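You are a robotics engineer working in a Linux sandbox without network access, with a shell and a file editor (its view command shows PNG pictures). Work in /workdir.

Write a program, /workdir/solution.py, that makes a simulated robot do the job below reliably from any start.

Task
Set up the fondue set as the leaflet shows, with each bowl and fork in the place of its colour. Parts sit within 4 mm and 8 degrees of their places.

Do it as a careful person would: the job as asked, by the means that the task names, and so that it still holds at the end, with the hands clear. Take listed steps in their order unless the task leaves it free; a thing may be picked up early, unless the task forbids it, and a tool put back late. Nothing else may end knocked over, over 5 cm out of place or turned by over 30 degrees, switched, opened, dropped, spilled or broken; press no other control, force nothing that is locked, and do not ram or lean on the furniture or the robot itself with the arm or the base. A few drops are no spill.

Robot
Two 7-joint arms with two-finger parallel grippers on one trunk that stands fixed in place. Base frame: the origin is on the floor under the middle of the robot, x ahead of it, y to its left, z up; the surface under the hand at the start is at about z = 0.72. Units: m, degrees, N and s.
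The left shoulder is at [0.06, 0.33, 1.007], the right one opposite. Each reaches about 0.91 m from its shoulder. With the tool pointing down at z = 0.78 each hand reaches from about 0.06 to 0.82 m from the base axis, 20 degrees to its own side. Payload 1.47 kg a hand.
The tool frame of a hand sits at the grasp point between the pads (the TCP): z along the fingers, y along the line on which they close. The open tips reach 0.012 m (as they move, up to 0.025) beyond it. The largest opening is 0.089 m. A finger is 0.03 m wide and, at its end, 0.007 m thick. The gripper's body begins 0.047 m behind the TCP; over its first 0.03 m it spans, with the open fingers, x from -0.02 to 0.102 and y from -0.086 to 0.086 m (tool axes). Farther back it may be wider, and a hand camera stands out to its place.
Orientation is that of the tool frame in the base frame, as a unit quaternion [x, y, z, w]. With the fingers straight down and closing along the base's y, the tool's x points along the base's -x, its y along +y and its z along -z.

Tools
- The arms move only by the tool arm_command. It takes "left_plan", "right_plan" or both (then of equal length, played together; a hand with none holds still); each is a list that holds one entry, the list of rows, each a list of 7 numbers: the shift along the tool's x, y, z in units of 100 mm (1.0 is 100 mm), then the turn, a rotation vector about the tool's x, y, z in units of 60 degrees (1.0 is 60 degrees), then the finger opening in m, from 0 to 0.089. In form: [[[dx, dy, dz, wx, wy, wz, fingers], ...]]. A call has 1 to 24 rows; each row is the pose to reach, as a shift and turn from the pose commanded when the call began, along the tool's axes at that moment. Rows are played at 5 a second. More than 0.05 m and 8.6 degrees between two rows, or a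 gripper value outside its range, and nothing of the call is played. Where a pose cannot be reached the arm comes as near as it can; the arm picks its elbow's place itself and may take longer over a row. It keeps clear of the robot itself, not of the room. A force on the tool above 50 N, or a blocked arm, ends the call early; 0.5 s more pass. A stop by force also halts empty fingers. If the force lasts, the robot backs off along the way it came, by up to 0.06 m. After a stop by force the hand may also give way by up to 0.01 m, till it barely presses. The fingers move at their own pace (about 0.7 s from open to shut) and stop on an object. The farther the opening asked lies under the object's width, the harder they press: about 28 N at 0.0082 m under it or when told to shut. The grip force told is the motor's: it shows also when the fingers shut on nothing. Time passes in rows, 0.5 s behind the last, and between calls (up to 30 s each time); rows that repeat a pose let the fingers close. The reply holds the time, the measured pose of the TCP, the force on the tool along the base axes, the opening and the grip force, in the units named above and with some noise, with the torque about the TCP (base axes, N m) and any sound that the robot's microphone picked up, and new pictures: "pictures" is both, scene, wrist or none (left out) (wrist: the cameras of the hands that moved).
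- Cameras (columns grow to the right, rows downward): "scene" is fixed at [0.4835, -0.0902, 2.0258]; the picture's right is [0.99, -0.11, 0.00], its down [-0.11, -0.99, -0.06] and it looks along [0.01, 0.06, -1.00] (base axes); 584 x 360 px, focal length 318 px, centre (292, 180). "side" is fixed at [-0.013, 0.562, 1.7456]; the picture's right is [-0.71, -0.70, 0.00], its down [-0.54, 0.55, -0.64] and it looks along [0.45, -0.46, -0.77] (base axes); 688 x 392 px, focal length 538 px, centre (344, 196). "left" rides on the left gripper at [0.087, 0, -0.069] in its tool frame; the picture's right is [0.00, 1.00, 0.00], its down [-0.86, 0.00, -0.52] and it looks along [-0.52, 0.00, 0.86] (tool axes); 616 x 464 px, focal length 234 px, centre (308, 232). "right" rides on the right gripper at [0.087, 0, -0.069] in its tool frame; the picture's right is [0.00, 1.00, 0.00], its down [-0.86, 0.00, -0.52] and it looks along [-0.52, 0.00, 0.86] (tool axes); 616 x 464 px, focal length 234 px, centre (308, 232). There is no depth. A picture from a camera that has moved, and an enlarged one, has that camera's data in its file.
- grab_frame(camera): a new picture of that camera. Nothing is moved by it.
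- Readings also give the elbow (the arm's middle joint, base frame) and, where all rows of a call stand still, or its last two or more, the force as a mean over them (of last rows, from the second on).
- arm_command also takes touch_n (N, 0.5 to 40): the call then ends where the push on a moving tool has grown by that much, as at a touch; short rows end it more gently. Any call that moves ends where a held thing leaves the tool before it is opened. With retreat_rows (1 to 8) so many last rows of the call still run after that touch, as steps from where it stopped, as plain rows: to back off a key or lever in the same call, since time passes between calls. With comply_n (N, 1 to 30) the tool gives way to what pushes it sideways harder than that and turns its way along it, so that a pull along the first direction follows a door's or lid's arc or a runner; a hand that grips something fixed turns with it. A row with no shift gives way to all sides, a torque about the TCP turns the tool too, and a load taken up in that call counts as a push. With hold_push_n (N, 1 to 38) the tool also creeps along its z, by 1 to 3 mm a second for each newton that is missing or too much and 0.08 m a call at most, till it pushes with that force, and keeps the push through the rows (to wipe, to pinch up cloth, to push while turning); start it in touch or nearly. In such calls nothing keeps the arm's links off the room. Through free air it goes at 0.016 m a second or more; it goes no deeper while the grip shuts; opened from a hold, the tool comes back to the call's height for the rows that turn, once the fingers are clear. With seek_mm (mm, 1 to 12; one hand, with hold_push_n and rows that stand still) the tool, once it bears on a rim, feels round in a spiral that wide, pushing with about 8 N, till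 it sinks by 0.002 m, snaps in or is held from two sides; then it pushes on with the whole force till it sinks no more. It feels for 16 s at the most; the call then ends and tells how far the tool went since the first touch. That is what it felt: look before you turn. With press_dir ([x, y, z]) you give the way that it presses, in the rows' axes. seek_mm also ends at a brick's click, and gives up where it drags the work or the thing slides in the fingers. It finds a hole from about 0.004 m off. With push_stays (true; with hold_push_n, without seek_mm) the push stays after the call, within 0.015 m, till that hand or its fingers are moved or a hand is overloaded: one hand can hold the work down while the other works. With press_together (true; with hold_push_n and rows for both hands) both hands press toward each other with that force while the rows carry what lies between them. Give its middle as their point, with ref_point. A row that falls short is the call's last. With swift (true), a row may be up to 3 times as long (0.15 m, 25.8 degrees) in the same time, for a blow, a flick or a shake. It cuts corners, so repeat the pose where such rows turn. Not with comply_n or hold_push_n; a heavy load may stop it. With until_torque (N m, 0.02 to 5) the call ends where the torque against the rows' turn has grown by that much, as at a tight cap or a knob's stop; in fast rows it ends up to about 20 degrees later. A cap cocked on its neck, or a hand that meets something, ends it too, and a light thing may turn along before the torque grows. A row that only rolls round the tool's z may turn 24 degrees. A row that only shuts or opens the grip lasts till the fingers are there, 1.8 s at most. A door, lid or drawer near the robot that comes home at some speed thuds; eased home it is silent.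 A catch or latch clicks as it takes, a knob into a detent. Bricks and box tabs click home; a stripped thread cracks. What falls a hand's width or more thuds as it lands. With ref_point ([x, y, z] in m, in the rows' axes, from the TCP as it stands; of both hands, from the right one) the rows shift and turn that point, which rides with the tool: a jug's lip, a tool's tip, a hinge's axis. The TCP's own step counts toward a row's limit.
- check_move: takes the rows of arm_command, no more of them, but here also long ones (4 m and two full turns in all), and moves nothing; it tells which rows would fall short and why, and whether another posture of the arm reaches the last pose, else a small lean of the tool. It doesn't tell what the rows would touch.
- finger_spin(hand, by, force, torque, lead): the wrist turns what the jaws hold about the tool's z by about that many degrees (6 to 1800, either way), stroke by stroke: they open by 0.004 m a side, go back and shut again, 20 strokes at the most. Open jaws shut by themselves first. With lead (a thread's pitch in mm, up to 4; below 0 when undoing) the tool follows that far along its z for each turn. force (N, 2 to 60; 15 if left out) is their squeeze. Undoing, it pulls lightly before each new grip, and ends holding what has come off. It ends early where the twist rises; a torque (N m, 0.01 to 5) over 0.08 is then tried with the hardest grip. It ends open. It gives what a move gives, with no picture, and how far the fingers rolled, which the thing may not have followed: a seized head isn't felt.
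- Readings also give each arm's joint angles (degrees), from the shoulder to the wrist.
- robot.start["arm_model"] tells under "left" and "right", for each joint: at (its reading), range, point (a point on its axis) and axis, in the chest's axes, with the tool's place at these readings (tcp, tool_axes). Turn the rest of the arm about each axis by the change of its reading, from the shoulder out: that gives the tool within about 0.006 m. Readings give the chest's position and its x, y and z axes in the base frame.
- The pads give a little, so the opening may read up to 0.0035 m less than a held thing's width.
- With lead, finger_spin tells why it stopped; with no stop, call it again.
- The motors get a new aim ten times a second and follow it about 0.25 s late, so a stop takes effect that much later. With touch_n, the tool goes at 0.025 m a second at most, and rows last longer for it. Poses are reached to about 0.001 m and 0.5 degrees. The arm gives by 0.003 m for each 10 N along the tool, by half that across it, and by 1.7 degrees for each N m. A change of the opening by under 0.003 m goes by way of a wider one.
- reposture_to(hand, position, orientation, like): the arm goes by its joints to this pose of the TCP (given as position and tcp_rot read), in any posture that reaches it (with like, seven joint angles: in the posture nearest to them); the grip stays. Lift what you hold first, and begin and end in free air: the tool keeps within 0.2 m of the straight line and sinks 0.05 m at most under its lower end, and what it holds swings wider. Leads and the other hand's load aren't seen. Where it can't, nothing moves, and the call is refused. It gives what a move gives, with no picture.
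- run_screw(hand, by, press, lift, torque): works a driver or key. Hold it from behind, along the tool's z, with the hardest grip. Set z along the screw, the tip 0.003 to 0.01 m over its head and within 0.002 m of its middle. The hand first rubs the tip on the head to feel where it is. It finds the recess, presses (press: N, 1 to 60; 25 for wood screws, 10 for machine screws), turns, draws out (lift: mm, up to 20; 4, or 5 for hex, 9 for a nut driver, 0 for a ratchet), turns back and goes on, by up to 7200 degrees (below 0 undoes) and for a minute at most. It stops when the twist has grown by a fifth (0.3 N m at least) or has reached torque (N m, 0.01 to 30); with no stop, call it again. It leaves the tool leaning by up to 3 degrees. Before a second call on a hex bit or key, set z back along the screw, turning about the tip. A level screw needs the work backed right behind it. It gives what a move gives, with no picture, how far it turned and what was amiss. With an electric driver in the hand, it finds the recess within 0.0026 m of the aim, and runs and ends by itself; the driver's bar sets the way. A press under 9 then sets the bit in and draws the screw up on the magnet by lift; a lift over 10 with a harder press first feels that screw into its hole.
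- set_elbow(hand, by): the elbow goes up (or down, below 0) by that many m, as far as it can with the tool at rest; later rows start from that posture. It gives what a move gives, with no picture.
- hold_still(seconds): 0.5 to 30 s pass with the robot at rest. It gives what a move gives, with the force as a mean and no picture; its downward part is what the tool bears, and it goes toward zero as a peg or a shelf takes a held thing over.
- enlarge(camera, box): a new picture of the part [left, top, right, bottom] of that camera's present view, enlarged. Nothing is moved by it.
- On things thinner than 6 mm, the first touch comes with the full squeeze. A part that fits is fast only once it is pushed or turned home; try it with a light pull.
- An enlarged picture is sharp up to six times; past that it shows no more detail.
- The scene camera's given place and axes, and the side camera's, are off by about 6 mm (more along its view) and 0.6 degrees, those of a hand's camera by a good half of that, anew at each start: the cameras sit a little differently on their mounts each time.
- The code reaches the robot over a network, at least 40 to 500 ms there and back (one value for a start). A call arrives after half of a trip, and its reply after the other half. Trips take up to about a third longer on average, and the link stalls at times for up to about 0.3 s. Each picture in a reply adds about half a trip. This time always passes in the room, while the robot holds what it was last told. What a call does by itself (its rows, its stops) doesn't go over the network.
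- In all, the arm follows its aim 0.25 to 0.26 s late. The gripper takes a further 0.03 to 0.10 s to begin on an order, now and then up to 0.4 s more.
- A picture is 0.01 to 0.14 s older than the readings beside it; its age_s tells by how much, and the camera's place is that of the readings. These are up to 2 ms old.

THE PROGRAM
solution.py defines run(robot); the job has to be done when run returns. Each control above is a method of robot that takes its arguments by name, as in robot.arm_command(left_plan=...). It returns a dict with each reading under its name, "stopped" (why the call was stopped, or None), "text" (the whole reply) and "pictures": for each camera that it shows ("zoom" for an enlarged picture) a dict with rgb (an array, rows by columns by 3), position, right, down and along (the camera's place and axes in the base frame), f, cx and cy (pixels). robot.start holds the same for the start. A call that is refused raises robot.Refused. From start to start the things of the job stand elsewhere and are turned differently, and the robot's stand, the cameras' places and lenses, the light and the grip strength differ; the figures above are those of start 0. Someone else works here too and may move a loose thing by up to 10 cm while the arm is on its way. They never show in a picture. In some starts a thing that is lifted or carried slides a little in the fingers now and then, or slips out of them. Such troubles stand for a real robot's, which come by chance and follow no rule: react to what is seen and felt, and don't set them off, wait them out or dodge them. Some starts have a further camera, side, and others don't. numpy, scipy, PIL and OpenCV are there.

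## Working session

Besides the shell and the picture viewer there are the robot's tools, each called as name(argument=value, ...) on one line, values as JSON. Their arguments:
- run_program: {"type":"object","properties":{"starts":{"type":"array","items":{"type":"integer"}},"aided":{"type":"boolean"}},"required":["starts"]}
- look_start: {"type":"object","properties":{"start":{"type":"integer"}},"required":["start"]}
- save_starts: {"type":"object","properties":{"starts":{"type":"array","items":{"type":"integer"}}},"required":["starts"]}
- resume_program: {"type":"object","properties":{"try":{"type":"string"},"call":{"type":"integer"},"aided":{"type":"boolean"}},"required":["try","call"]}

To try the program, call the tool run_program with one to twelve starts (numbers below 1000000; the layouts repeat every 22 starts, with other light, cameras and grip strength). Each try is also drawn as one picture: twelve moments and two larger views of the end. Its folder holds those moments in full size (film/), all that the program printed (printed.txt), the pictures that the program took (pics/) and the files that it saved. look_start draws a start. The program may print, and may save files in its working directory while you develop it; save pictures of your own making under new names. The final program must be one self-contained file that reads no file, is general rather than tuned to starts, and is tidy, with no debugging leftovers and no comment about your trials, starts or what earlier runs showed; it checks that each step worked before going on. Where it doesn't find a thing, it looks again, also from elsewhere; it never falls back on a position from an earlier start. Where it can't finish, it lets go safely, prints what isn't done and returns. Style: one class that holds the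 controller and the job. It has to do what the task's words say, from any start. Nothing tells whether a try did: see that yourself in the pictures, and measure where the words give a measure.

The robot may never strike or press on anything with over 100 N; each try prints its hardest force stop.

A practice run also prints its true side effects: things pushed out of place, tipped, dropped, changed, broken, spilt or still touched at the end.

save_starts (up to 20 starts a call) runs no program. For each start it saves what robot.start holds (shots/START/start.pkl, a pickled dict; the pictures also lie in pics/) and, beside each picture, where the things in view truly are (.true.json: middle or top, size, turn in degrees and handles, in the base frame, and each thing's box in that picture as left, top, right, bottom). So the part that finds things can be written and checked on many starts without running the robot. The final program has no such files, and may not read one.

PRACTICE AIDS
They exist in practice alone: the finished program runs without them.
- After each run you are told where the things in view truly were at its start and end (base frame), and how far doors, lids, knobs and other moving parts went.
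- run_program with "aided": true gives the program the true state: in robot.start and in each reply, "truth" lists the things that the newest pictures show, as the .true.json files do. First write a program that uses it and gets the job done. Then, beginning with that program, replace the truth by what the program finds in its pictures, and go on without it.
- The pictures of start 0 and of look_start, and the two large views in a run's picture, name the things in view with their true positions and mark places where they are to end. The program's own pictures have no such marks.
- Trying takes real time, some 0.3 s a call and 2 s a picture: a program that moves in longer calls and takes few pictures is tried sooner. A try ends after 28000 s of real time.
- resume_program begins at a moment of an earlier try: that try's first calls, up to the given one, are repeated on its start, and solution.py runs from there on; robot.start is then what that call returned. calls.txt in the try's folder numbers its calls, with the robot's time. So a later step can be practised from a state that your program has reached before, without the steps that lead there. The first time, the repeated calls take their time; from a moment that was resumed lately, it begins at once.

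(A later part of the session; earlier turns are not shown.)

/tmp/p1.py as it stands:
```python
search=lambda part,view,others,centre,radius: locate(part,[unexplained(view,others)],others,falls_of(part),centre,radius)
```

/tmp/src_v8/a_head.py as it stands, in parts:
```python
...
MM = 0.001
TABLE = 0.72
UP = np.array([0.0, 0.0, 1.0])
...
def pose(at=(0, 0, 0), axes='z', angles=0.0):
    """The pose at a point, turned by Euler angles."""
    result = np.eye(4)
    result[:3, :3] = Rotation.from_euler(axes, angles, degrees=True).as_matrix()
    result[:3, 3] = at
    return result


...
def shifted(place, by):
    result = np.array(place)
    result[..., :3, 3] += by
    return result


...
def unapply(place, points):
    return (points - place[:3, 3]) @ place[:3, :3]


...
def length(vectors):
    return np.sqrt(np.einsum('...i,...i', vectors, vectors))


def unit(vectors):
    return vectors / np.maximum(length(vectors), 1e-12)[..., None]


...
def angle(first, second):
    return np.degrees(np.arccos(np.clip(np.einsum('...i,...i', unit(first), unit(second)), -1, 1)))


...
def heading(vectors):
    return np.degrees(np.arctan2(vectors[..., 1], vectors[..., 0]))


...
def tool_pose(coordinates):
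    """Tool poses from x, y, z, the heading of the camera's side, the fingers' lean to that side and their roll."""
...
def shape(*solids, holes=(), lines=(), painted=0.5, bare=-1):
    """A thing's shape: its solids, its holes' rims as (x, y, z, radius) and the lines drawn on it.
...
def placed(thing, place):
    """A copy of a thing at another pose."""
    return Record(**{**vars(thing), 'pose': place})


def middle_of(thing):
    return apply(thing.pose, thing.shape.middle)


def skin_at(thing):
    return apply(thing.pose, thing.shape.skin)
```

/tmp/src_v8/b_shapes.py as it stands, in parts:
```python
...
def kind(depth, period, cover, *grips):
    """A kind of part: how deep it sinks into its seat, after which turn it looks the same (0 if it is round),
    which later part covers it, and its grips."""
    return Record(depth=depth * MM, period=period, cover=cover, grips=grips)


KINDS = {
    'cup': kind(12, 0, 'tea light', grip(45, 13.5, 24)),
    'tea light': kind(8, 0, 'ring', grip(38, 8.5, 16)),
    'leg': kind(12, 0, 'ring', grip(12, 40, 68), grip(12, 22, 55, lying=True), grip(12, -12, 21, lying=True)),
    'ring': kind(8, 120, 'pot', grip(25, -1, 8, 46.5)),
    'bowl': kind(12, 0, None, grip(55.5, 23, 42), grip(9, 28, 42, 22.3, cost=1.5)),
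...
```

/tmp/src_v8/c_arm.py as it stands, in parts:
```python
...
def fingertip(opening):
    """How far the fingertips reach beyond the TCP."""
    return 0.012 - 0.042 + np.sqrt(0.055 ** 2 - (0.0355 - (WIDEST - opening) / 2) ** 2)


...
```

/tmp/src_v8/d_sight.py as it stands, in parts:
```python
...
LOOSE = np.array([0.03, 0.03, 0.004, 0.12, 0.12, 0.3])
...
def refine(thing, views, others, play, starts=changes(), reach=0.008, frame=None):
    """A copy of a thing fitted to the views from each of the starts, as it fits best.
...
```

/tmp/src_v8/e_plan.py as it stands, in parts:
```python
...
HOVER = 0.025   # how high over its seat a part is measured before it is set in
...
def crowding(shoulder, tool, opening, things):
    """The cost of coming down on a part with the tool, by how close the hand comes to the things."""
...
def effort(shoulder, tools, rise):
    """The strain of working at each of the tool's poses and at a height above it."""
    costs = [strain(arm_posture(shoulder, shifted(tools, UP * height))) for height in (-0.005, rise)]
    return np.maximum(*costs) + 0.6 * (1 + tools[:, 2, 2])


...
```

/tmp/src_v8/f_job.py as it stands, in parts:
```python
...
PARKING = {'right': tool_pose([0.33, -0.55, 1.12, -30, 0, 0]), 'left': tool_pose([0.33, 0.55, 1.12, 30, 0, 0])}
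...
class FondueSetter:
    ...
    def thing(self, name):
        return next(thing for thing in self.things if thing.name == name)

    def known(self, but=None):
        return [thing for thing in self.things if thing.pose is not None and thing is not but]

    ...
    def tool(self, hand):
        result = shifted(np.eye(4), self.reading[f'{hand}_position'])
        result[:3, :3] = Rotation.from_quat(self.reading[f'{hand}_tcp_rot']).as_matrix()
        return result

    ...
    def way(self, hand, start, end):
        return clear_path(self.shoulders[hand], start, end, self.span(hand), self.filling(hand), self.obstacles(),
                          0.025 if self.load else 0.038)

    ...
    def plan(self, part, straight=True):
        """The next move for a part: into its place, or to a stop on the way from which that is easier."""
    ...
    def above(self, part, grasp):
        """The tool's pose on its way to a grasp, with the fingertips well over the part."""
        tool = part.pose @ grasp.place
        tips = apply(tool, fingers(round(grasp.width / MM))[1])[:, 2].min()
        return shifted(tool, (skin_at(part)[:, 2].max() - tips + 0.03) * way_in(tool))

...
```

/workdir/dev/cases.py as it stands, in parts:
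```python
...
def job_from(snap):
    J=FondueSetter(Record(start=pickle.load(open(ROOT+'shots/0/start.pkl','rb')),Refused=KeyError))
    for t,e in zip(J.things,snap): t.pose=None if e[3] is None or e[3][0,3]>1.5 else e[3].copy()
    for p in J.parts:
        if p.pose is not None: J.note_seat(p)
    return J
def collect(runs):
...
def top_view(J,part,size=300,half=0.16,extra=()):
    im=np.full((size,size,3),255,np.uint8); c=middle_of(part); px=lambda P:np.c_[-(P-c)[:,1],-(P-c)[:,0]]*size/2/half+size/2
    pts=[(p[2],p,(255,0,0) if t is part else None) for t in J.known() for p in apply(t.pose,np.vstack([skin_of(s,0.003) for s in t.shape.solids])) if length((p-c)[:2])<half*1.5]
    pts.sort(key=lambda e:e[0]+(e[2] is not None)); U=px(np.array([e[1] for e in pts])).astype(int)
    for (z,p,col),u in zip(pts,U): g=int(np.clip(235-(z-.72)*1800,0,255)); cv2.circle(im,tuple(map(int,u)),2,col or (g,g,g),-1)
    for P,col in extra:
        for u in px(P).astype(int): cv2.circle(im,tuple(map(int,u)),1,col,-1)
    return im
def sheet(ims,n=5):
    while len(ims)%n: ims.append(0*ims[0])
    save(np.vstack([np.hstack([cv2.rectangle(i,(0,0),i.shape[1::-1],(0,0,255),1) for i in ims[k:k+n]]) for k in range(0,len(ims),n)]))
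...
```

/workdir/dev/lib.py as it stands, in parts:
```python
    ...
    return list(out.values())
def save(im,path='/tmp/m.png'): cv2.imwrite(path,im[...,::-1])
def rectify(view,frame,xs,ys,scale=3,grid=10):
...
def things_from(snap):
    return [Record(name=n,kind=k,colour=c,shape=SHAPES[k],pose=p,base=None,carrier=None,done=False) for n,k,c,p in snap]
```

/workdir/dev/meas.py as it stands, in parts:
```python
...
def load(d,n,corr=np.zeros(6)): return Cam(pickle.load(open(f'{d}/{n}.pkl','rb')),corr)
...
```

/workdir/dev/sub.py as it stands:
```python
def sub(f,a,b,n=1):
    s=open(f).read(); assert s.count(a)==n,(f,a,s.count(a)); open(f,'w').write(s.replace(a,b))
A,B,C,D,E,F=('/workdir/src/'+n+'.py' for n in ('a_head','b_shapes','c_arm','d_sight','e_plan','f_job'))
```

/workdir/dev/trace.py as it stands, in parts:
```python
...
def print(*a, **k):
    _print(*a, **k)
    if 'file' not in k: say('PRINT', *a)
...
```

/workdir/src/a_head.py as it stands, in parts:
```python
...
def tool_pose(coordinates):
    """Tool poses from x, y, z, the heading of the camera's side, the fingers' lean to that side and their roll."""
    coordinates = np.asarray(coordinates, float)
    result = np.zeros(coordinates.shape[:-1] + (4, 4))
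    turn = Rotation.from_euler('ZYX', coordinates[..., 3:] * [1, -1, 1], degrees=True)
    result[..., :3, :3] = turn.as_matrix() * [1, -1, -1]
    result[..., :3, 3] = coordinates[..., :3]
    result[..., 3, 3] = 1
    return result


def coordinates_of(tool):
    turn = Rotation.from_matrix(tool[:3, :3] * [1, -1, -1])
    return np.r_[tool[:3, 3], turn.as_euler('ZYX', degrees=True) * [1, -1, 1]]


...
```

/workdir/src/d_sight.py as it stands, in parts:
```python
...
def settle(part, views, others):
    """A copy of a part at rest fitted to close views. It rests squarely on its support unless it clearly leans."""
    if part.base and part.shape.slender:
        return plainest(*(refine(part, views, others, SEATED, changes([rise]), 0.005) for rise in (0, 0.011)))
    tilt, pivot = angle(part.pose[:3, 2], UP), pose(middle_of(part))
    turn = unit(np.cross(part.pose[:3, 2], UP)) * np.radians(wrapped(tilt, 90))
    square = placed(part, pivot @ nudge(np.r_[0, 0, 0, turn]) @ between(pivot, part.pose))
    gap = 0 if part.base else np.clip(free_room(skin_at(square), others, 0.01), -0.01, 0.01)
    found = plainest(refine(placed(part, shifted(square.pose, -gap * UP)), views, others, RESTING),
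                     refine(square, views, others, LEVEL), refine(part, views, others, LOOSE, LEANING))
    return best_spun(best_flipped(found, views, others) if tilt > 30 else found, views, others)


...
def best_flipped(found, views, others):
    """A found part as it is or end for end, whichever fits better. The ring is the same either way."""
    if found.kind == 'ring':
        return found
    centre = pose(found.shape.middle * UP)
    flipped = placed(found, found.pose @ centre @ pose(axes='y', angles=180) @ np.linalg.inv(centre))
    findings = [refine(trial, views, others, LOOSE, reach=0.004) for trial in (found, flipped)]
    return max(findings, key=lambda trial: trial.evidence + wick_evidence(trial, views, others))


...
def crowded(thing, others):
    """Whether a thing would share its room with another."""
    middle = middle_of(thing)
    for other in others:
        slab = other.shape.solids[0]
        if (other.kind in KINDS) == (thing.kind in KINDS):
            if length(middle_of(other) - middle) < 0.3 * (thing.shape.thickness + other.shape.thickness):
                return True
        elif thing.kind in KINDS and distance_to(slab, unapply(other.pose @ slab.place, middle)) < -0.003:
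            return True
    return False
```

```bash
cd /workdir && cat dev/p1.py | head -60; cat dev/mock.py | head -120
```

```text
# offline planning over the true layouts
exec(open('/workdir/dev/lib.py').read())
NAMES={'cup':'candle cup','tea light':'tea light','ring':'pot ring','pot':'fondue pot','lid':'fondue lid'}
def world(s):
    R=Record(start=pickle.load(open(ROOT+f'shots/{s}/start.pkl','rb')),Refused=KeyError)
    J=FondueSetter(R); T=truth(s); get=lambda n:[t for t in T if t['name']==n]
    b=get('fondue board')[0]; J.thing('board').pose=pose((*b['centre'][:2],TABLE),'z',b['yaw'])@pose((0,-0.02,0))
    f=[t for t in T if 'fork' in t['name'] and t['name'][0] in 'yrg'][0]; k={'y':3,'r':1,'g':0}[f['name'][0]]
    rack=J.thing('rack'); rack.pose=pose((*f['centre'][:2],TABLE),'z',f['yaw']+90)@pose((-0.12,-RACK_FORKS[k][1]*MM,0))
    r=get('pot ring')[0]; J.thing('tray').pose=pose((*r['centre'][:2],TABLE),'z',r['yaw']+90)@pose((-0.0715,-0.062,0))
    L=pickle.load(open(ROOT+'dev/leaflets.pkl','rb'))[s%22]; J.thing('leaflet').pose=pose((L[0,3]+(TABLE-L[2,3])*0.3,L[1,3],TABLE),'z',heading(L[:3,0]))
    legs=iter(RACK_SEATS['leg'])
    for p in J.parts:
        if p.kind=='leg': p.pose=J.seat_pose(rack,next(legs)); p.base=rack
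        elif p.kind=='fork': p.pose=J.seat_pose(rack,RACK_SEATS['fork'][('green','red','blue','yellow').index(p.colour)]); p.base=rack
        else:
            t=get(NAMES.get(p.kind,f'{p.colour} dip bowl'))
            if not t: print('  no truth for',p.name); p.done=True; continue
            t=t[0]; p.pose=pose(t['centre'],'z',t['yaw'])@pose(-p.shape.middle)
            if p.pose[2,3]<TABLE: p.pose[2,3]=TABLE
    return J
if __name__=='__main__':
  for s in map(int,sys.argv[1:]):
    J=world(s); out=[]; t0=time.time(); here={h:PARKING[h] for h in HANDS}
    for p in J.parts:
        for k in range(3):
            if p.done: break
            try: m=J.plan(p)
            except RuntimeError as e: out.append(f'{p.name}:FAIL'); p.pose=J.seat_pose(J.thing(p.carrier),p.seat); p.done=True; break
            sh=J.shoulders[m.hand]; hov=J.above(p,m.grasp); flag=''
            if clear_path(sh,here[m.hand],hov,m.grasp.width+ROOM,np.zeros((0,3)),J.known(),0.03) is None: flag+='!go'
            d=KINDS[p.kind].depth; c=apply(np.linalg.inv(m.grasp.place),p.shape.skin); A=shifted(p.pose@m.grasp.place,UP*(HOVER+(d if p.base else 0.01))); B=shifted(m.goal.pose@m.grasp.place,UP*(m.goal.depth+HOVER))
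            path=clear_path(sh,A,B,m.grasp.width,c,J.known(p),0.03)
            if path is None: flag+='!carry'
            p.pose=m.goal.pose; p.base=m.goal.base; J.active=m.hand; here={h:PARKING[h] for h in HANDS}; here[m.hand]=J.above(p,m.grasp)
            dd,tt,ss=misplacement(p,J.seat_pose(J.thing(p.carrier),p.seat)); p.done=dd<0.003 and tt<5 and ss<5
            out.append(f"{p.name.replace(' ','')[:2] if p.kind not in('bowl','fork') else p.name[0]+p.kind[0].upper()}:{m.hand[0]}{coordinates_of(m.grasp.place)[4]:.0f}{'w' if m.grasp.width<0.01 and p.kind=='bowl' else ''}/{m.cost:.1f}{'' if p.done else '>>'}{flag}")
    print(s,f'{time.time()-t0:.0f}s',' '.join(o for o in out if '!' in o or '>' in o or 'FAIL' in o or float(o.split('/')[1])>1.2),flush=True)
# usage: mock.py [-d p] layouts...  -- runs the job's logic against a kinematic stand-in with true perception; -d: chance of a drop per carrying call
src=open('/workdir/dev/p1.py').read(); exec(src[:src.index("if __name__")])
import traceback
class Refused(Exception): pass
class Mock:
    Refused=Refused
    def __init__(m,s,drop,seed):
        m.W=world(s); m.start=pickle.load(open(ROOT+f'shots/{s}/start.pkl','rb')); m.rng=np.random.default_rng(seed); m.drop=drop
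        m.T={h:m.W.tool(h) for h in HANDS}; m.w={h:0.089 for h in HANDS}; m.held=None; m.rows=0; m.calls=0; m.pics=0; m.events=[]
    def reading(m,stopped=None):
        r={'stopped':stopped}
        for h in HANDS: r[h+'_position']=m.T[h][:3,3].copy(); r[h+'_tcp_rot']=Rotation.from_matrix(m.T[h][:3,:3]).as_quat(); r[h+'_width']=m.w[h]; r[h+'_joint angles']=[0]*7; r[h+'_elbow']=arm_posture(m.W.shoulders[h],m.T[h][None]).elbow[0]
        return r
    def support(m,p):
        for base,seat in [(m.W.thing(o.carrier),o.seat) for o in m.W.parts if o.kind==p.kind]+[(m.W.thing('rack'),s) for s in RACK_SEATS.get(p.kind,())]:
            at=m.W.seat_pose(base,seat)[:3,3]
            if base.pose is not None and length((at-p.pose[:3,3])[:2])<0.003 and p.pose[2,2]>0.99 and abs(p.pose[2,3]-at[2])<0.1 and (base.kind not in KINDS or base.pose[2,3]>0.728): return p.pose[2,3]-at[2]
        if p.kind=='ring': return skin_at(p)[:,2].min()-TABLE if length(p.pose[:2,3]-m.W.thing('tray').pose[:2,3])>0.14 else skin_at(p)[:,2].min()-TABLE-0.008
        low=skin_at(p)[:,2].min(); c=middle_of(p); floor=TABLE
        for n in ('tray','rack','board'):
            t=m.W.thing(n); s=t.shape.solids[0]
            if (np.abs(unapply(t.pose@s.place,c))[:2]<s.half[:2]).all(): floor=TABLE+2*s.half[2]
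        return low-floor
    def arm_command(m,pictures=None,touch_n=None,**k):
        h='right' if 'right_plan' in k else 'left'; rows=np.array(k[h+'_plan'][0]); json.dumps(k); assert 1<=len(rows)<=24; m.calls+=1
        T0=m.T[h]; P=[T0@nudge(np.r_[r[:3]*0.1,np.radians(r[3:6]*60)]) for r in rows]
        for a,b in zip([T0]+P,P):
            d=between(a,b); assert length(d[:3,3])<=0.05 and length(turn_of(d))<=8.6,(length(d[:3,3]),length(turn_of(d)))
        if not touch_n and len(rows)>3:
            Q=[T0]+P; held=m.held if m.held and m.held[0]==h else None; worst=(1,)
            for i in range(len(P)):
                a,b,c=Q[max(i-1,0)],Q[i],Q[i+1]; mid=lambda a,b:a@nudge(np.r_[between(a,b)[:3,3],np.radians(turn_of(between(a,b)))]/2)
                for T in (mid(b,c),mid(mid(a,b),mid(b,c))):
                    w=m.w[h] if held else m.w[h]+np.clip(rows[0][6]-m.w[h],-0.025*(i+1),0.025*(i+1))
                    sk=arm_skin(m.W.shoulders[h],T[None],w,apply(held[2],held[1].shape.skin) if held else np.zeros((0,3))); O=m.W.known(held and held[1])
                    r=free_room(sk,O,0.005)
                    if r<min(0.003,worst[0]): worst=(r,i,len(P),min(O,key=lambda o:free_room(sk,[o],0.005)).name,held and held[1].name)
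            if len(worst)>1: print(f'   NEAR call {m.calls} {worst[0]*1000:.1f}',*worst[1:])
        for T,r in zip(P,rows):
            m.rows+=1; down=T[2,3]<m.T[h][2,3]-1e-5; m.T[h]=T; assert 0<=r[6]<=0.089
            if m.held and m.held[0]==h:
                _,p,g=m.held; p.pose=T@g
                if r[6]>m.w[h]: m.held=None; m.w[h]=r[6]; p.pose=shifted(p.pose,-UP*m.support(p))
                elif touch_n and down and (gap:=m.support(p))<0: m.T[h]=shifted(T,-gap*UP); p.pose=m.T[h]@g; return m.reading('touch')
            elif r[6]==0 and m.w[h]>0:
                near=[(length(skin_at(p)-T[:3,3]).min(),i) for i,p in enumerate(m.W.parts) if p.pose is not None]
                p=m.job.parts[0]; best=None
                for d,i in sorted(near)[:3]:
                    p=m.W.parts[i]; L=unapply(T,skin_at(p)); L=L[(np.abs(L[:,0])<0.017)&(np.abs(L[:,1])<m.w[h]/2)&(L[:,2]<0.025)&(L[:,2]>-0.02)]
                    if len(L):
                        w=min([g.width for g in KINDS[p.kind].grips]+[0.0763],key=lambda w:abs(w+ROOM-m.w[h]))
                        if abs(w+ROOM-m.w[h])<0.002: best=p,w; break
                if best: m.held=(h,best[0],between(T,best[0].pose)); m.w[h]=best[1]
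                else: m.w[h]=0
            else: m.w[h]=r[6]
        if m.held and len(rows)>6 and not touch_n and m.rng.random()<m.drop:
            _,p,g=m.held; m.held=None; m.w[h]=0; tilt=90 if p.shape.slender else m.rng.choice([0,0,0,110,180]) if p.kind=='bowl' else 0
            for _ in range(100):
                p.pose=shifted(resting(p,tilt,m.rng.uniform(0,360),TABLE),np.r_[m.T[h][:2,3]+m.rng.normal(size=2)*0.06,0]); p.pose=shifted(p.pose,-UP*m.support(p))
                if free_room(skin_at(p)+0.004*UP,m.W.known(p),0.01)>0.002: break
            print('   DROP',p.name,tilt,middle_of(p).round(3)); return m.reading('left the tool')
        return m.reading()
    def enlarge(m,camera,box):
        json.dumps(box); m.pics+=1; C=m.T[camera]@m.W.cameras[camera]; L=m.start['pictures'][camera]; assert box[2]>box[0] and box[3]>box[1]
        k=min(616/(box[2]-box[0]),464/(box[3]-box[1]))/4
        return {'pictures':{'zoom':dict(rgb=np.zeros((116,154,3),np.uint8),position=C[:3,3],right=C[:3,0],down=C[:3,1],along=C[:3,2],f=L['f']*k,cx=77+(L['cx']-(box[0]+box[2])/2)*k,cy=58+(L['cy']-(box[1]+box[3])/2)*k)}}
    def reposture_to(m,hand,position,orientation,like):
        m.T[hand]=shifted(np.eye(4),position); m.T[hand][:3,:3]=Rotation.from_quat(orientation).as_matrix(); return m.reading()
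def trues(thing,views): return [t for t in M.W.things if t.name==thing.name and t.pose is not None and any(within(v,project(v,skin_at(t))).mean()>(0.5 if t.kind in KINDS else 0.02) for v in views)]
def refine(thing,views,others,play,starts=changes(),reach=0.008,frame=None):
    found=placed(thing,thing.pose); found.sure=0.1; found.evidence=0
    for t in trues(thing,views):
        if length(middle_of(t)-middle_of(thing))<reach+0.004 and angle(t.pose[:3,2],thing.pose[:3,2])<30: found.pose,found.sure,found.evidence=t.pose.copy(),0.8,50
    return found
def locate(thing,views,others,stances,centre,radius):
    out=[Record(**{**vars(thing),'pose':t.pose.copy(),'sure':0.8,'evidence':50}) for t in trues(thing,views) if length((middle_of(t)-centre)[:2])<radius]
    return [f for f in out if not crowded(f,others)]
def fit(*a,**k): pass
def tines_scores(f,v,sp): return 0.6-np.abs(sp)/900
def best_spun(f,*a): return f
def best_flipped(f,*a): return f
def unexplained(v,t): return v
def certainty(*a): return 0.8
args=sys.argv[1:]; drop=0
if args[0]=='-d': drop=float(args[1]); args=args[2:]
for s in map(int,args):
    t0=time.time(); M=Mock(s%22,drop,s); J=M.job=FondueSetter(M); print('start',s)
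    try: J.work()
    except Exception: print(traceback.format_exc()[-900:])
    bad=[p.name for p in M.W.parts if p.kind!='leg' and (misplacement(p,M.W.seat_pose(M.W.thing(p.carrier),p.seat))>np.array([0.004,8,8])).any()]
    print(f'   {M.calls} calls {M.rows/5+M.calls*0.9+M.pics*0.5:.0f}s sim {M.pics} pics, cpu {time.time()-t0:.0f}s, wrong: {bad}',flush=True)
```

```bash
cd /workdir && cat dev/cases.py; cat dev/two.sh; python - <<'EOF'
exec(open('/workdir/dev/sub.py').read())
sub(A,"""    turn = Rotation.from_euler('ZYX', coordinates[..., 3:] * [1, -1, 1], degrees=True)
""","""    turn = Rotation.from_euler('ZXY', coordinates[..., [3, 5, 4]] * [1, 1, -1], degrees=True)
""")
sub(A,"""    turn = Rotation.from_matrix(tool[:3, :3] * [1, -1, -1])
    return np.r_[tool[:3, 3], turn.as_euler('ZYX', degrees=True) * [1, -1, 1]]
""","""    swing, roll, lean = Rotation.from_matrix(tool[:3, :3] * [1, -1, -1]).as_euler('ZXY', degrees=True)
    return np.r_[tool[:3, 3], swing, -lean, roll]
""")
sub(D,'''    """Whether a thing would share its room with another."""
    middle = middle_of(thing)
    for other in others:
        slab = other.shape.solids[0]
        if (other.kind in KINDS) == (thing.kind in KINDS):
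            if length(middle_of(other) - middle) < 0.3 * (thing.shape.thickness + other.shape.thickness):
                return True
''','''    """Whether a thing would share its room with another, other than by sitting in its own seat."""
    middle = middle_of(thing)
    for other in others:
        slab = other.shape.solids[0]
        if other.name == thing.carrier and length(unapply(other.pose, thing.pose[:3, 3]) / MM - thing.seat) < 3:
            continue
        if (other.kind in KINDS) == (thing.kind in KINDS):
            if length(middle_of(other) - middle) < 0.6 * min(thing.shape.thickness, other.shape.thickness):
                return True
''')
sub(D,'''    centre = pose(found.shape.middle * UP)
    flipped = placed(found, found.pose @ centre @ pose(axes='y', angles=180) @ np.linalg.inv(centre))
    findings = [refine(trial, views, others, LOOSE, reach=0.004) for trial in (found, flipped)]
''','''    ends = [2 * found.shape.middle[2] - pin for pin in ((0, 0.008) if found.kind == 'leg' else (0,))]
    flipped = [placed(found, found.pose @ pose(end * UP, 'y', 180)) for end in ends]
    findings = [refine(trial, views, others, LOOSE, reach=0.004) for trial in (found, *flipped)]
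''')
sub(D,"if tilt > 30 else found, views, others)","if tilt > 30 or part.shape.slender else found, views, others)")
EOF
sed -i 's/carrier=None,done=False) for n,k,c,p in snap\]/carrier=c2,seat=s2,done=False) for (n,k,c,p),(c2,s2) in zip(snap,([(None,None)]*4+[x[2:] for x in STEPS]) if len(snap)>4 else [(None,None)]*4)]/' dev/lib.py; tail -2 dev/lib.py
```

```text
# worlds at the moments when a dropped part had been found
exec(open('/workdir/dev/lib.py').read())
import re
def job_from(snap):
    J=FondueSetter(Record(start=pickle.load(open(ROOT+'shots/0/start.pkl','rb')),Refused=KeyError))
    for t,e in zip(J.things,snap): t.pose=None if e[3] is None or e[3][0,3]>1.5 else e[3].copy()
    for p in J.parts:
        if p.pose is not None: J.note_seat(p)
    return J
def collect(runs):
    out=[]
    for d in sorted(d for r in runs for d in glob.glob(ROOT+f'runs/{r}_start*')):
        L=open(d+'/log.txt').read().split('\n'); T=pickle.load(open(d+'/trace.pkl','rb'))['views']; old=[]
        for i,l in enumerate(L):
            m=re.match(r'\[(\d+) \d+s\] spot_anyhow (.*) True',l)
            if not m: continue
            v=[v for v in T if v['call']==int(m[1])][0]; f=v['fits'][-1]; snap=list(v['before']); snap[f[4]]=(*snap[f[4]][:3],f[2])
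            e=re.search(r'err \[(.*?)\]',L[i-1]+L[i-2])
            if e and length(np.array(e[1].split(),float))>25 or any(length(f[2][:3,3]-o)<0.01 for o in old): continue
            old.append(f[2][:3,3]); out.append((d.split('/')[-1].replace('_start',' ')+':'+m[1],snap,f[4],'no hand' in L[i+1]))
    return out
def top_view(J,part,size=300,half=0.16,extra=()):
    im=np.full((size,size,3),255,np.uint8); c=middle_of(part); px=lambda P:np.c_[-(P-c)[:,1],-(P-c)[:,0]]*size/2/half+size/2
    pts=[(p[2],p,(255,0,0) if t is part else None) for t in J.known() for p in apply(t.pose,np.vstack([skin_of(s,0.003) for s in t.shape.solids])) if length((p-c)[:2])<half*1.5]
    pts.sort(key=lambda e:e[0]+(e[2] is not None)); U=px(np.array([e[1] for e in pts])).astype(int)
    for (z,p,col),u in zip(pts,U): g=int(np.clip(235-(z-.72)*1800,0,255)); cv2.circle(im,tuple(map(int,u)),2,col or (g,g,g),-1)
    for P,col in extra:
        for u in px(P).astype(int): cv2.circle(im,tuple(map(int,u)),1,col,-1)
    return im
def sheet(ims,n=5):
    while len(ims)%n: ims.append(0*ims[0])
    save(np.vstack([np.hstack([cv2.rectangle(i,(0,0),i.shape[1::-1],(0,0,255),1) for i in ims[k:k+n]]) for k in range(0,len(ims),n)]))
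if __name__=='__main__':
    C=collect(sys.argv[1:]); pickle.dump(C,open('/tmp/cases.pkl','wb')); ims=[]
    for name,snap,i,bad in C:
        if bad:
            J=job_from(snap); im=top_view(J,J.things[i],260); cv2.putText(im,f'{name[2:]} t{angle(J.things[i].pose[:3,2],UP):.0f} z{middle_of(J.things[i])[2]:.3f}',(3,14),0,0.5,(0,0,255),1); ims.append(im)
    print(len(C),len(ims)); sheet(ims)
#!/bin/bash
# usage: two.sh script args...  -- runs script 0 args and script 1 args side by side
cd /workdir; export OMP_NUM_THREADS=1 OPENBLAS_NUM_THREADS=1; s=$1; shift
(timeout 570 python $s 0 "$@" > /tmp/a.txt 2>&1 & timeout 570 python $s 1 "$@" > /tmp/b.txt 2>&1; wait); cat /tmp/a.txt /tmp/b.txt
def things_from(snap):
    return [Record(name=n,kind=k,colour=c,shape=SHAPES[k],pose=p,base=None,carrier=c2,seat=s2,done=False) for (n,k,c,p),(c2,s2) in zip(snap,([(None,None)]*4+[x[2:] for x in STEPS]) if len(snap)>4 else [(None,None)]*4)]
```

```bash
cd /workdir && export OMP_NUM_THREADS=1 OPENBLAS_NUM_THREADS=1; cat > dev/plans.py <<'EOF'
# usage: plans.py half kinds... -- plans for the recorded fallen parts
src=open('/workdir/dev/cases.py').read(); exec(src[:src.index("if __name__")])
C=pickle.load(open('/tmp/cases.pkl','rb')); half=int(sys.argv[1]); bad=[]; n=0; t0=time.time()
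for name,snap,i,_ in [c for c in C if c[1][c[2]][1] in sys.argv[2:]][half::2]:
    J=job_from(snap); p=J.things[i]
    if p.pose is None or p.base: continue
    p.pose=shifted(p.pose,UP*max(0,TABLE-skin_at(p)[:,2].min())); n+=1; t1=time.time()
    try:
        m=J.plan(p); J.openings[m.hand]=m.grasp.opening; J.reading={**J.reading,m.hand+'_width':m.grasp.opening}; flag=''
        if J.way(m.hand,PARKING[m.hand],J.above(p,m.grasp)) is None: flag+='!go'
        A=shifted(p.pose@m.grasp.place,UP*(HOVER+0.02)); B=shifted(m.goal.pose@m.grasp.place,UP*(m.goal.depth+HOVER))
        J.load=Record(part=p,hand=m.hand,grasp=m.grasp); J.openings[m.hand]=0; J.reading={**J.reading,m.hand+'_width':m.grasp.width}
        if J.way(m.hand,A,B) is None and J.way(m.hand,A,PARKING[m.hand]) is None: flag+='!carry'
        if flag: bad.append(f'{name[1:]}:{p.kind[0]}{flag}')
        if time.time()-t1>15: print('slow',name,round(time.time()-t1))
    except RuntimeError as e: bad.append(f'{name[1:]}:{p.kind[0]}')
print(n,'cases',len(bad),'bad',f'{time.time()-t0:.0f}s',*bad)
EOF
python - <<'EOF'
src=open('/workdir/dev/cases.py').read(); exec(src[:src.index("if __name__")])
C=collect(['016','017','018','020','021','022','023','024']); pickle.dump(C,open('/tmp/cases.pkl','wb'))
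import collections; print(collections.Counter(c[1][c[2]][1] for c in C))
EOF
dev/two.sh dev/plans.py fork leg
```

```text
Counter({'fork': 58, 'bowl': 50, 'leg': 33, 'tray': 15, 'ring': 9, 'cup': 9, 'tea light': 7, 'pot': 6, 'lid': 3})
slow 017 49:104 44
slow 017 51:823 23
slow 017 56:448 26
slow 024 135:1107 24
slow 024 135:1157 17
slow 024 135:1203 17
slow 024 140:137 20
44 cases 15 bad 520s 16 8:314:f 17 46:830:f 17 48:1077:f 17 49:228:l!go 17 49:496:f 17 50:836:f 17 51:823:f!carry 17 54:1285:f 17 56:590:f 24 137:378:f 24 140:527:f 24 140:632:f 24 148:354:f 24 151:1506:f 24 151:1633:f
slow 017 46:763 23
slow 017 49:554 32
slow 017 51:352 22
slow 017 56:507 18
slow 024 132:300 35
slow 024 135:1084 23
slow 024 135:1129 21
slow 024 135:1182 18
slow 024 146:168 25
slow 024 146:714 17
slow 024 148:116 47
slow 024 151:1265 21
39 cases 8 bad 508s 17 51:777:f 17 53:1671:f 24 132:300:f!carry 24 135:1288:l 24 140:343:f 24 140:488:f 24 140:539:f 24 151:1551:f
```

```bash
cd /workdir && export OMP_NUM_THREADS=1 OPENBLAS_NUM_THREADS=1; cat > dev/feas.py <<'EOF'
src=open('/workdir/dev/cases.py').read(); exec(src[:src.index("if __name__")])
C=pickle.load(open('/tmp/cases.pkl','rb')); half=int(sys.argv[1])
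BAD='8:314 46:830 48:1077 49:496 50:836 54:1285 56:590 137:378 140:527 148:354 151:1506 151:1633 51:777 53:1671 140:343 140:488 151:1551 135:1288'.split()
ims=[]
for name,snap,i,_ in [c for c in C if c[0].split()[1] in BAD][half::2]:
    J=job_from(snap); p=J.things[i]; p.pose=shifted(p.pose,UP*max(0,TABLE-skin_at(p)[:,2].min())); t0=time.time()
    ax=p.pose[:3,2]; side=unit(np.cross(UP,ax)); upv=np.cross(ax,side); res={}
    for yaw in (0,20,-20,40,-40):
      for roll in (0,12,-12):
        n=0
        for s in ((10,45,62,90,105,120,135,150) if p.kind=='fork' else (10,25,40,55,68)):
            w=(13 if s>80 else 4 if s>24 else 6) if p.kind=='fork' else 12; at=p.pose[:3,3]+ax*s*MM
            for lean in range(-60,61,15):
                for back in (0,180):
                    T=tool_pose([0,0,0,heading(ax)+yaw+back,lean,roll]); op=(w+12+33*abs(np.tan(np.radians(yaw))))*MM
                    corner=np.array([-np.sign(lean)*0.012,0,fingertip(w*MM)-0.003]); T=shifted(T,at-T[:3,:3]@corner)
                    if any(np.isfinite(effort(sh,T[None],0.05))[0] and np.isfinite(crowding(sh,T,op,J.known(p))) for sh in J.shoulders.values()): n+=1; res.setdefault((abs(yaw),abs(roll)),set()).add(s)
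            if time.time()-t0>25: break
    print(name,p.kind,f't{angle(ax,UP):.0f}',{k:sorted(v) for k,v in sorted(res.items())},flush=True)
    im=top_view(J,p,260); cv2.putText(im,name[2:],(3,14),0,0.5,(0,0,255),1); ims.append(im)
sheet(ims); os.rename('/tmp/m.png',f'/tmp/m{half}.png')
EOF
dev/two.sh dev/feas.py; python -c "
import cv2,numpy as np; cv2.imwrite('/tmp/m.png',np.vstack([cv2.imread(f'/tmp/m{i}.png') for i in (0,1)]))"
```

```text
016 8:314 fork t90 {(0, 12): [150]}
017 48:1077 fork t88 {}
017 50:836 fork t95 {(0, 0): [45], (0, 12): [45], (20, 0): [45], (20, 12): [45], (40, 0): [45], (40, 12): [45]}
017 53:1671 fork t90 {(0, 0): [135, 150], (20, 0): [62], (40, 0): [90, 105, 120], (40, 12): [135]}
017 56:590 fork t90 {}
024 137:378 fork t89 {(0, 0): [10], (0, 12): [10, 45], (20, 0): [10], (20, 12): [10], (40, 0): [10], (40, 12): [10]}
024 140:488 fork t90 {(40, 12): [10]}
024 148:354 fork t93 {(0, 0): [62, 90, 105], (0, 12): [62, 90], (20, 0): [62, 90, 105], (20, 12): [62], (40, 0): [62, 90], (40, 12): [90]}
024 151:1551 fork t96 {(0, 0): [45], (0, 12): [45], (40, 0): [62], (40, 12): [62, 105, 120, 135]}
017 46:830 fork t77 {(0, 0): [45, 62, 90, 105, 120], (0, 12): [10, 45, 62, 90, 105, 120], (20, 0): [45, 62, 90, 105, 120], (20, 12): [45, 90, 105, 120, 135], (40, 0): [45, 62, 90, 105, 120, 135], (40, 12): [62, 90, 105, 120, 135]}
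017 49:496 fork t89 {}
017 51:777 fork t90 {(20, 12): [90], (40, 0): [62, 90], (40, 12): [62, 90]}
017 54:1285 fork t89 {(0, 0): [10], (0, 12): [10], (20, 0): [10], (20, 12): [10]}
024 135:1288 leg t180 {(0, 0): [10, 25, 40, 55, 68], (0, 12): [10, 25, 40, 55], (20, 0): [10, 25, 40, 55, 68], (20, 12): [10, 25, 40, 55], (40, 0): [10, 25, 40, 55, 68], (40, 12): [10, 25, 40, 55]}
024 140:343 fork t84 {}
024 140:527 fork t94 {}
024 151:1506 fork t90 {}
024 151:1633 fork t92 {(40, 12): [62, 105, 120, 135]}
```

View /tmp/m.png

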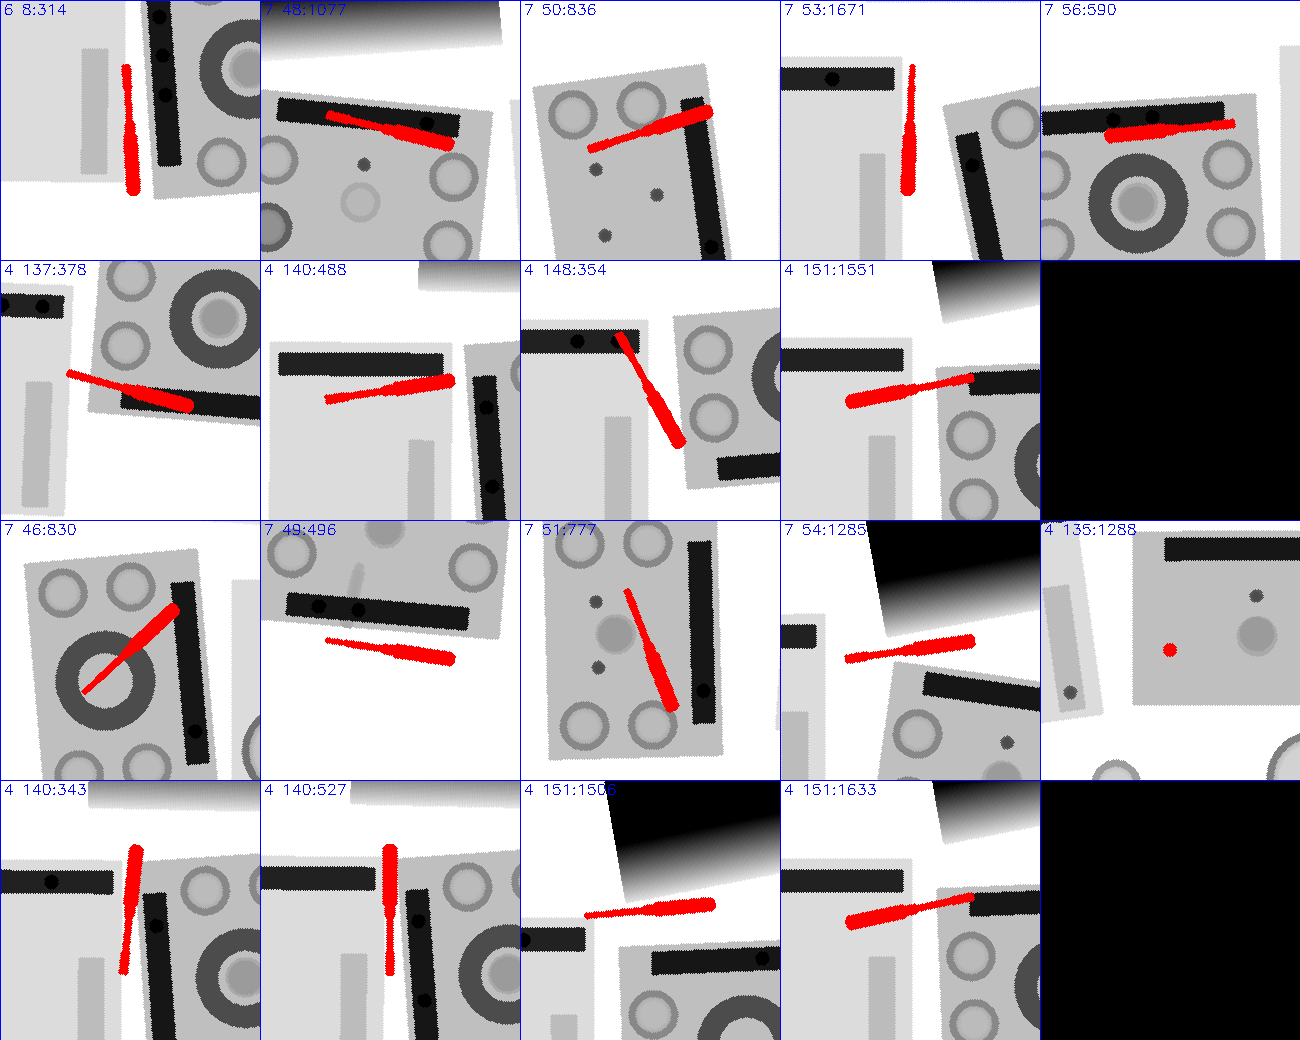

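```bash
cd /workdir; wc -l src/*.py solution.py; diff -r src /tmp/src_v8; cat dev/mk.sh; cat dev/build.sh
```

```text
   253 src/a_head.py
    91 src/b_shapes.py
    64 src/c_arm.py
   423 src/d_sight.py
   215 src/e_plan.py
   684 src/f_job.py
  1728 solution.py
  3458 total
diff -r src/a_head.py /tmp/src_v8/a_head.py
96c96
<     turn = Rotation.from_euler('ZXY', coordinates[..., [3, 5, 4]] * [1, 1, -1], degrees=True)
---
>     turn = Rotation.from_euler('ZYX', coordinates[..., 3:] * [1, -1, 1], degrees=True)
104,105c104,105
<     swing, roll, lean = Rotation.from_matrix(tool[:3, :3] * [1, -1, -1]).as_euler('ZXY', degrees=True)
<     return np.r_[tool[:3, 3], swing, -lean, roll]
---
>     turn = Rotation.from_matrix(tool[:3, :3] * [1, -1, -1])
>     return np.r_[tool[:3, 3], turn.as_euler('ZYX', degrees=True) * [1, -1, 1]]
diff -r src/d_sight.py /tmp/src_v8/d_sight.py
337c337
<     return best_spun(best_flipped(found, views, others) if tilt > 30 or part.shape.slender else found, views, others)
---
>     return best_spun(best_flipped(found, views, others) if tilt > 30 else found, views, others)
378,380c378,380
<     ends = [2 * found.shape.middle[2] - pin for pin in ((0, 0.008) if found.kind == 'leg' else (0,))]
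<     flipped = [placed(found, found.pose @ pose(end * UP, 'y', 180)) for end in ends]
<     findings = [refine(trial, views, others, LOOSE, reach=0.004) for trial in (found, *flipped)]
---
>     centre = pose(found.shape.middle * UP)
>     flipped = placed(found, found.pose @ centre @ pose(axes='y', angles=180) @ np.linalg.inv(centre))
>     findings = [refine(trial, views, others, LOOSE, reach=0.004) for trial in (found, flipped)]
412c412
<     """Whether a thing would share its room with another, other than by sitting in its own seat."""
---
>     """Whether a thing would share its room with another."""
416,417d415
<         if other.name == thing.carrier and length(unapply(other.pose, thing.pose[:3, 3]) / MM - thing.seat) < 3:
<             continue
419c417
<             if length(middle_of(other) - middle) < 0.6 * min(thing.shape.thickness, other.shape.thickness):
---
>             if length(middle_of(other) - middle) < 0.3 * (thing.shape.thickness + other.shape.thickness):
#!/bin/bash
# usage: mk.sh "args for core 1" "args for core 2"
cd /workdir; export OMP_NUM_THREADS=1 OPENBLAS_NUM_THREADS=1
(timeout 560 python dev/mock.py $1 > /tmp/a.txt 2>&1 & timeout 560 python dev/mock.py $2 > /tmp/b.txt 2>&1; wait); cut -c1-200 /tmp/a.txt /tmp/b.txt | uniq -c | sed 's/^ *1 //' | head -${3:-60}
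#!/bin/bash
# usage: build.sh [extra dev files...]
cd /workdir; cat src/a_head.py src/b_shapes.py src/c_arm.py src/d_sight.py src/e_plan.py src/f_job.py "$@" > solution.py; python -m py_compile solution.py && wc -l solution.py
```

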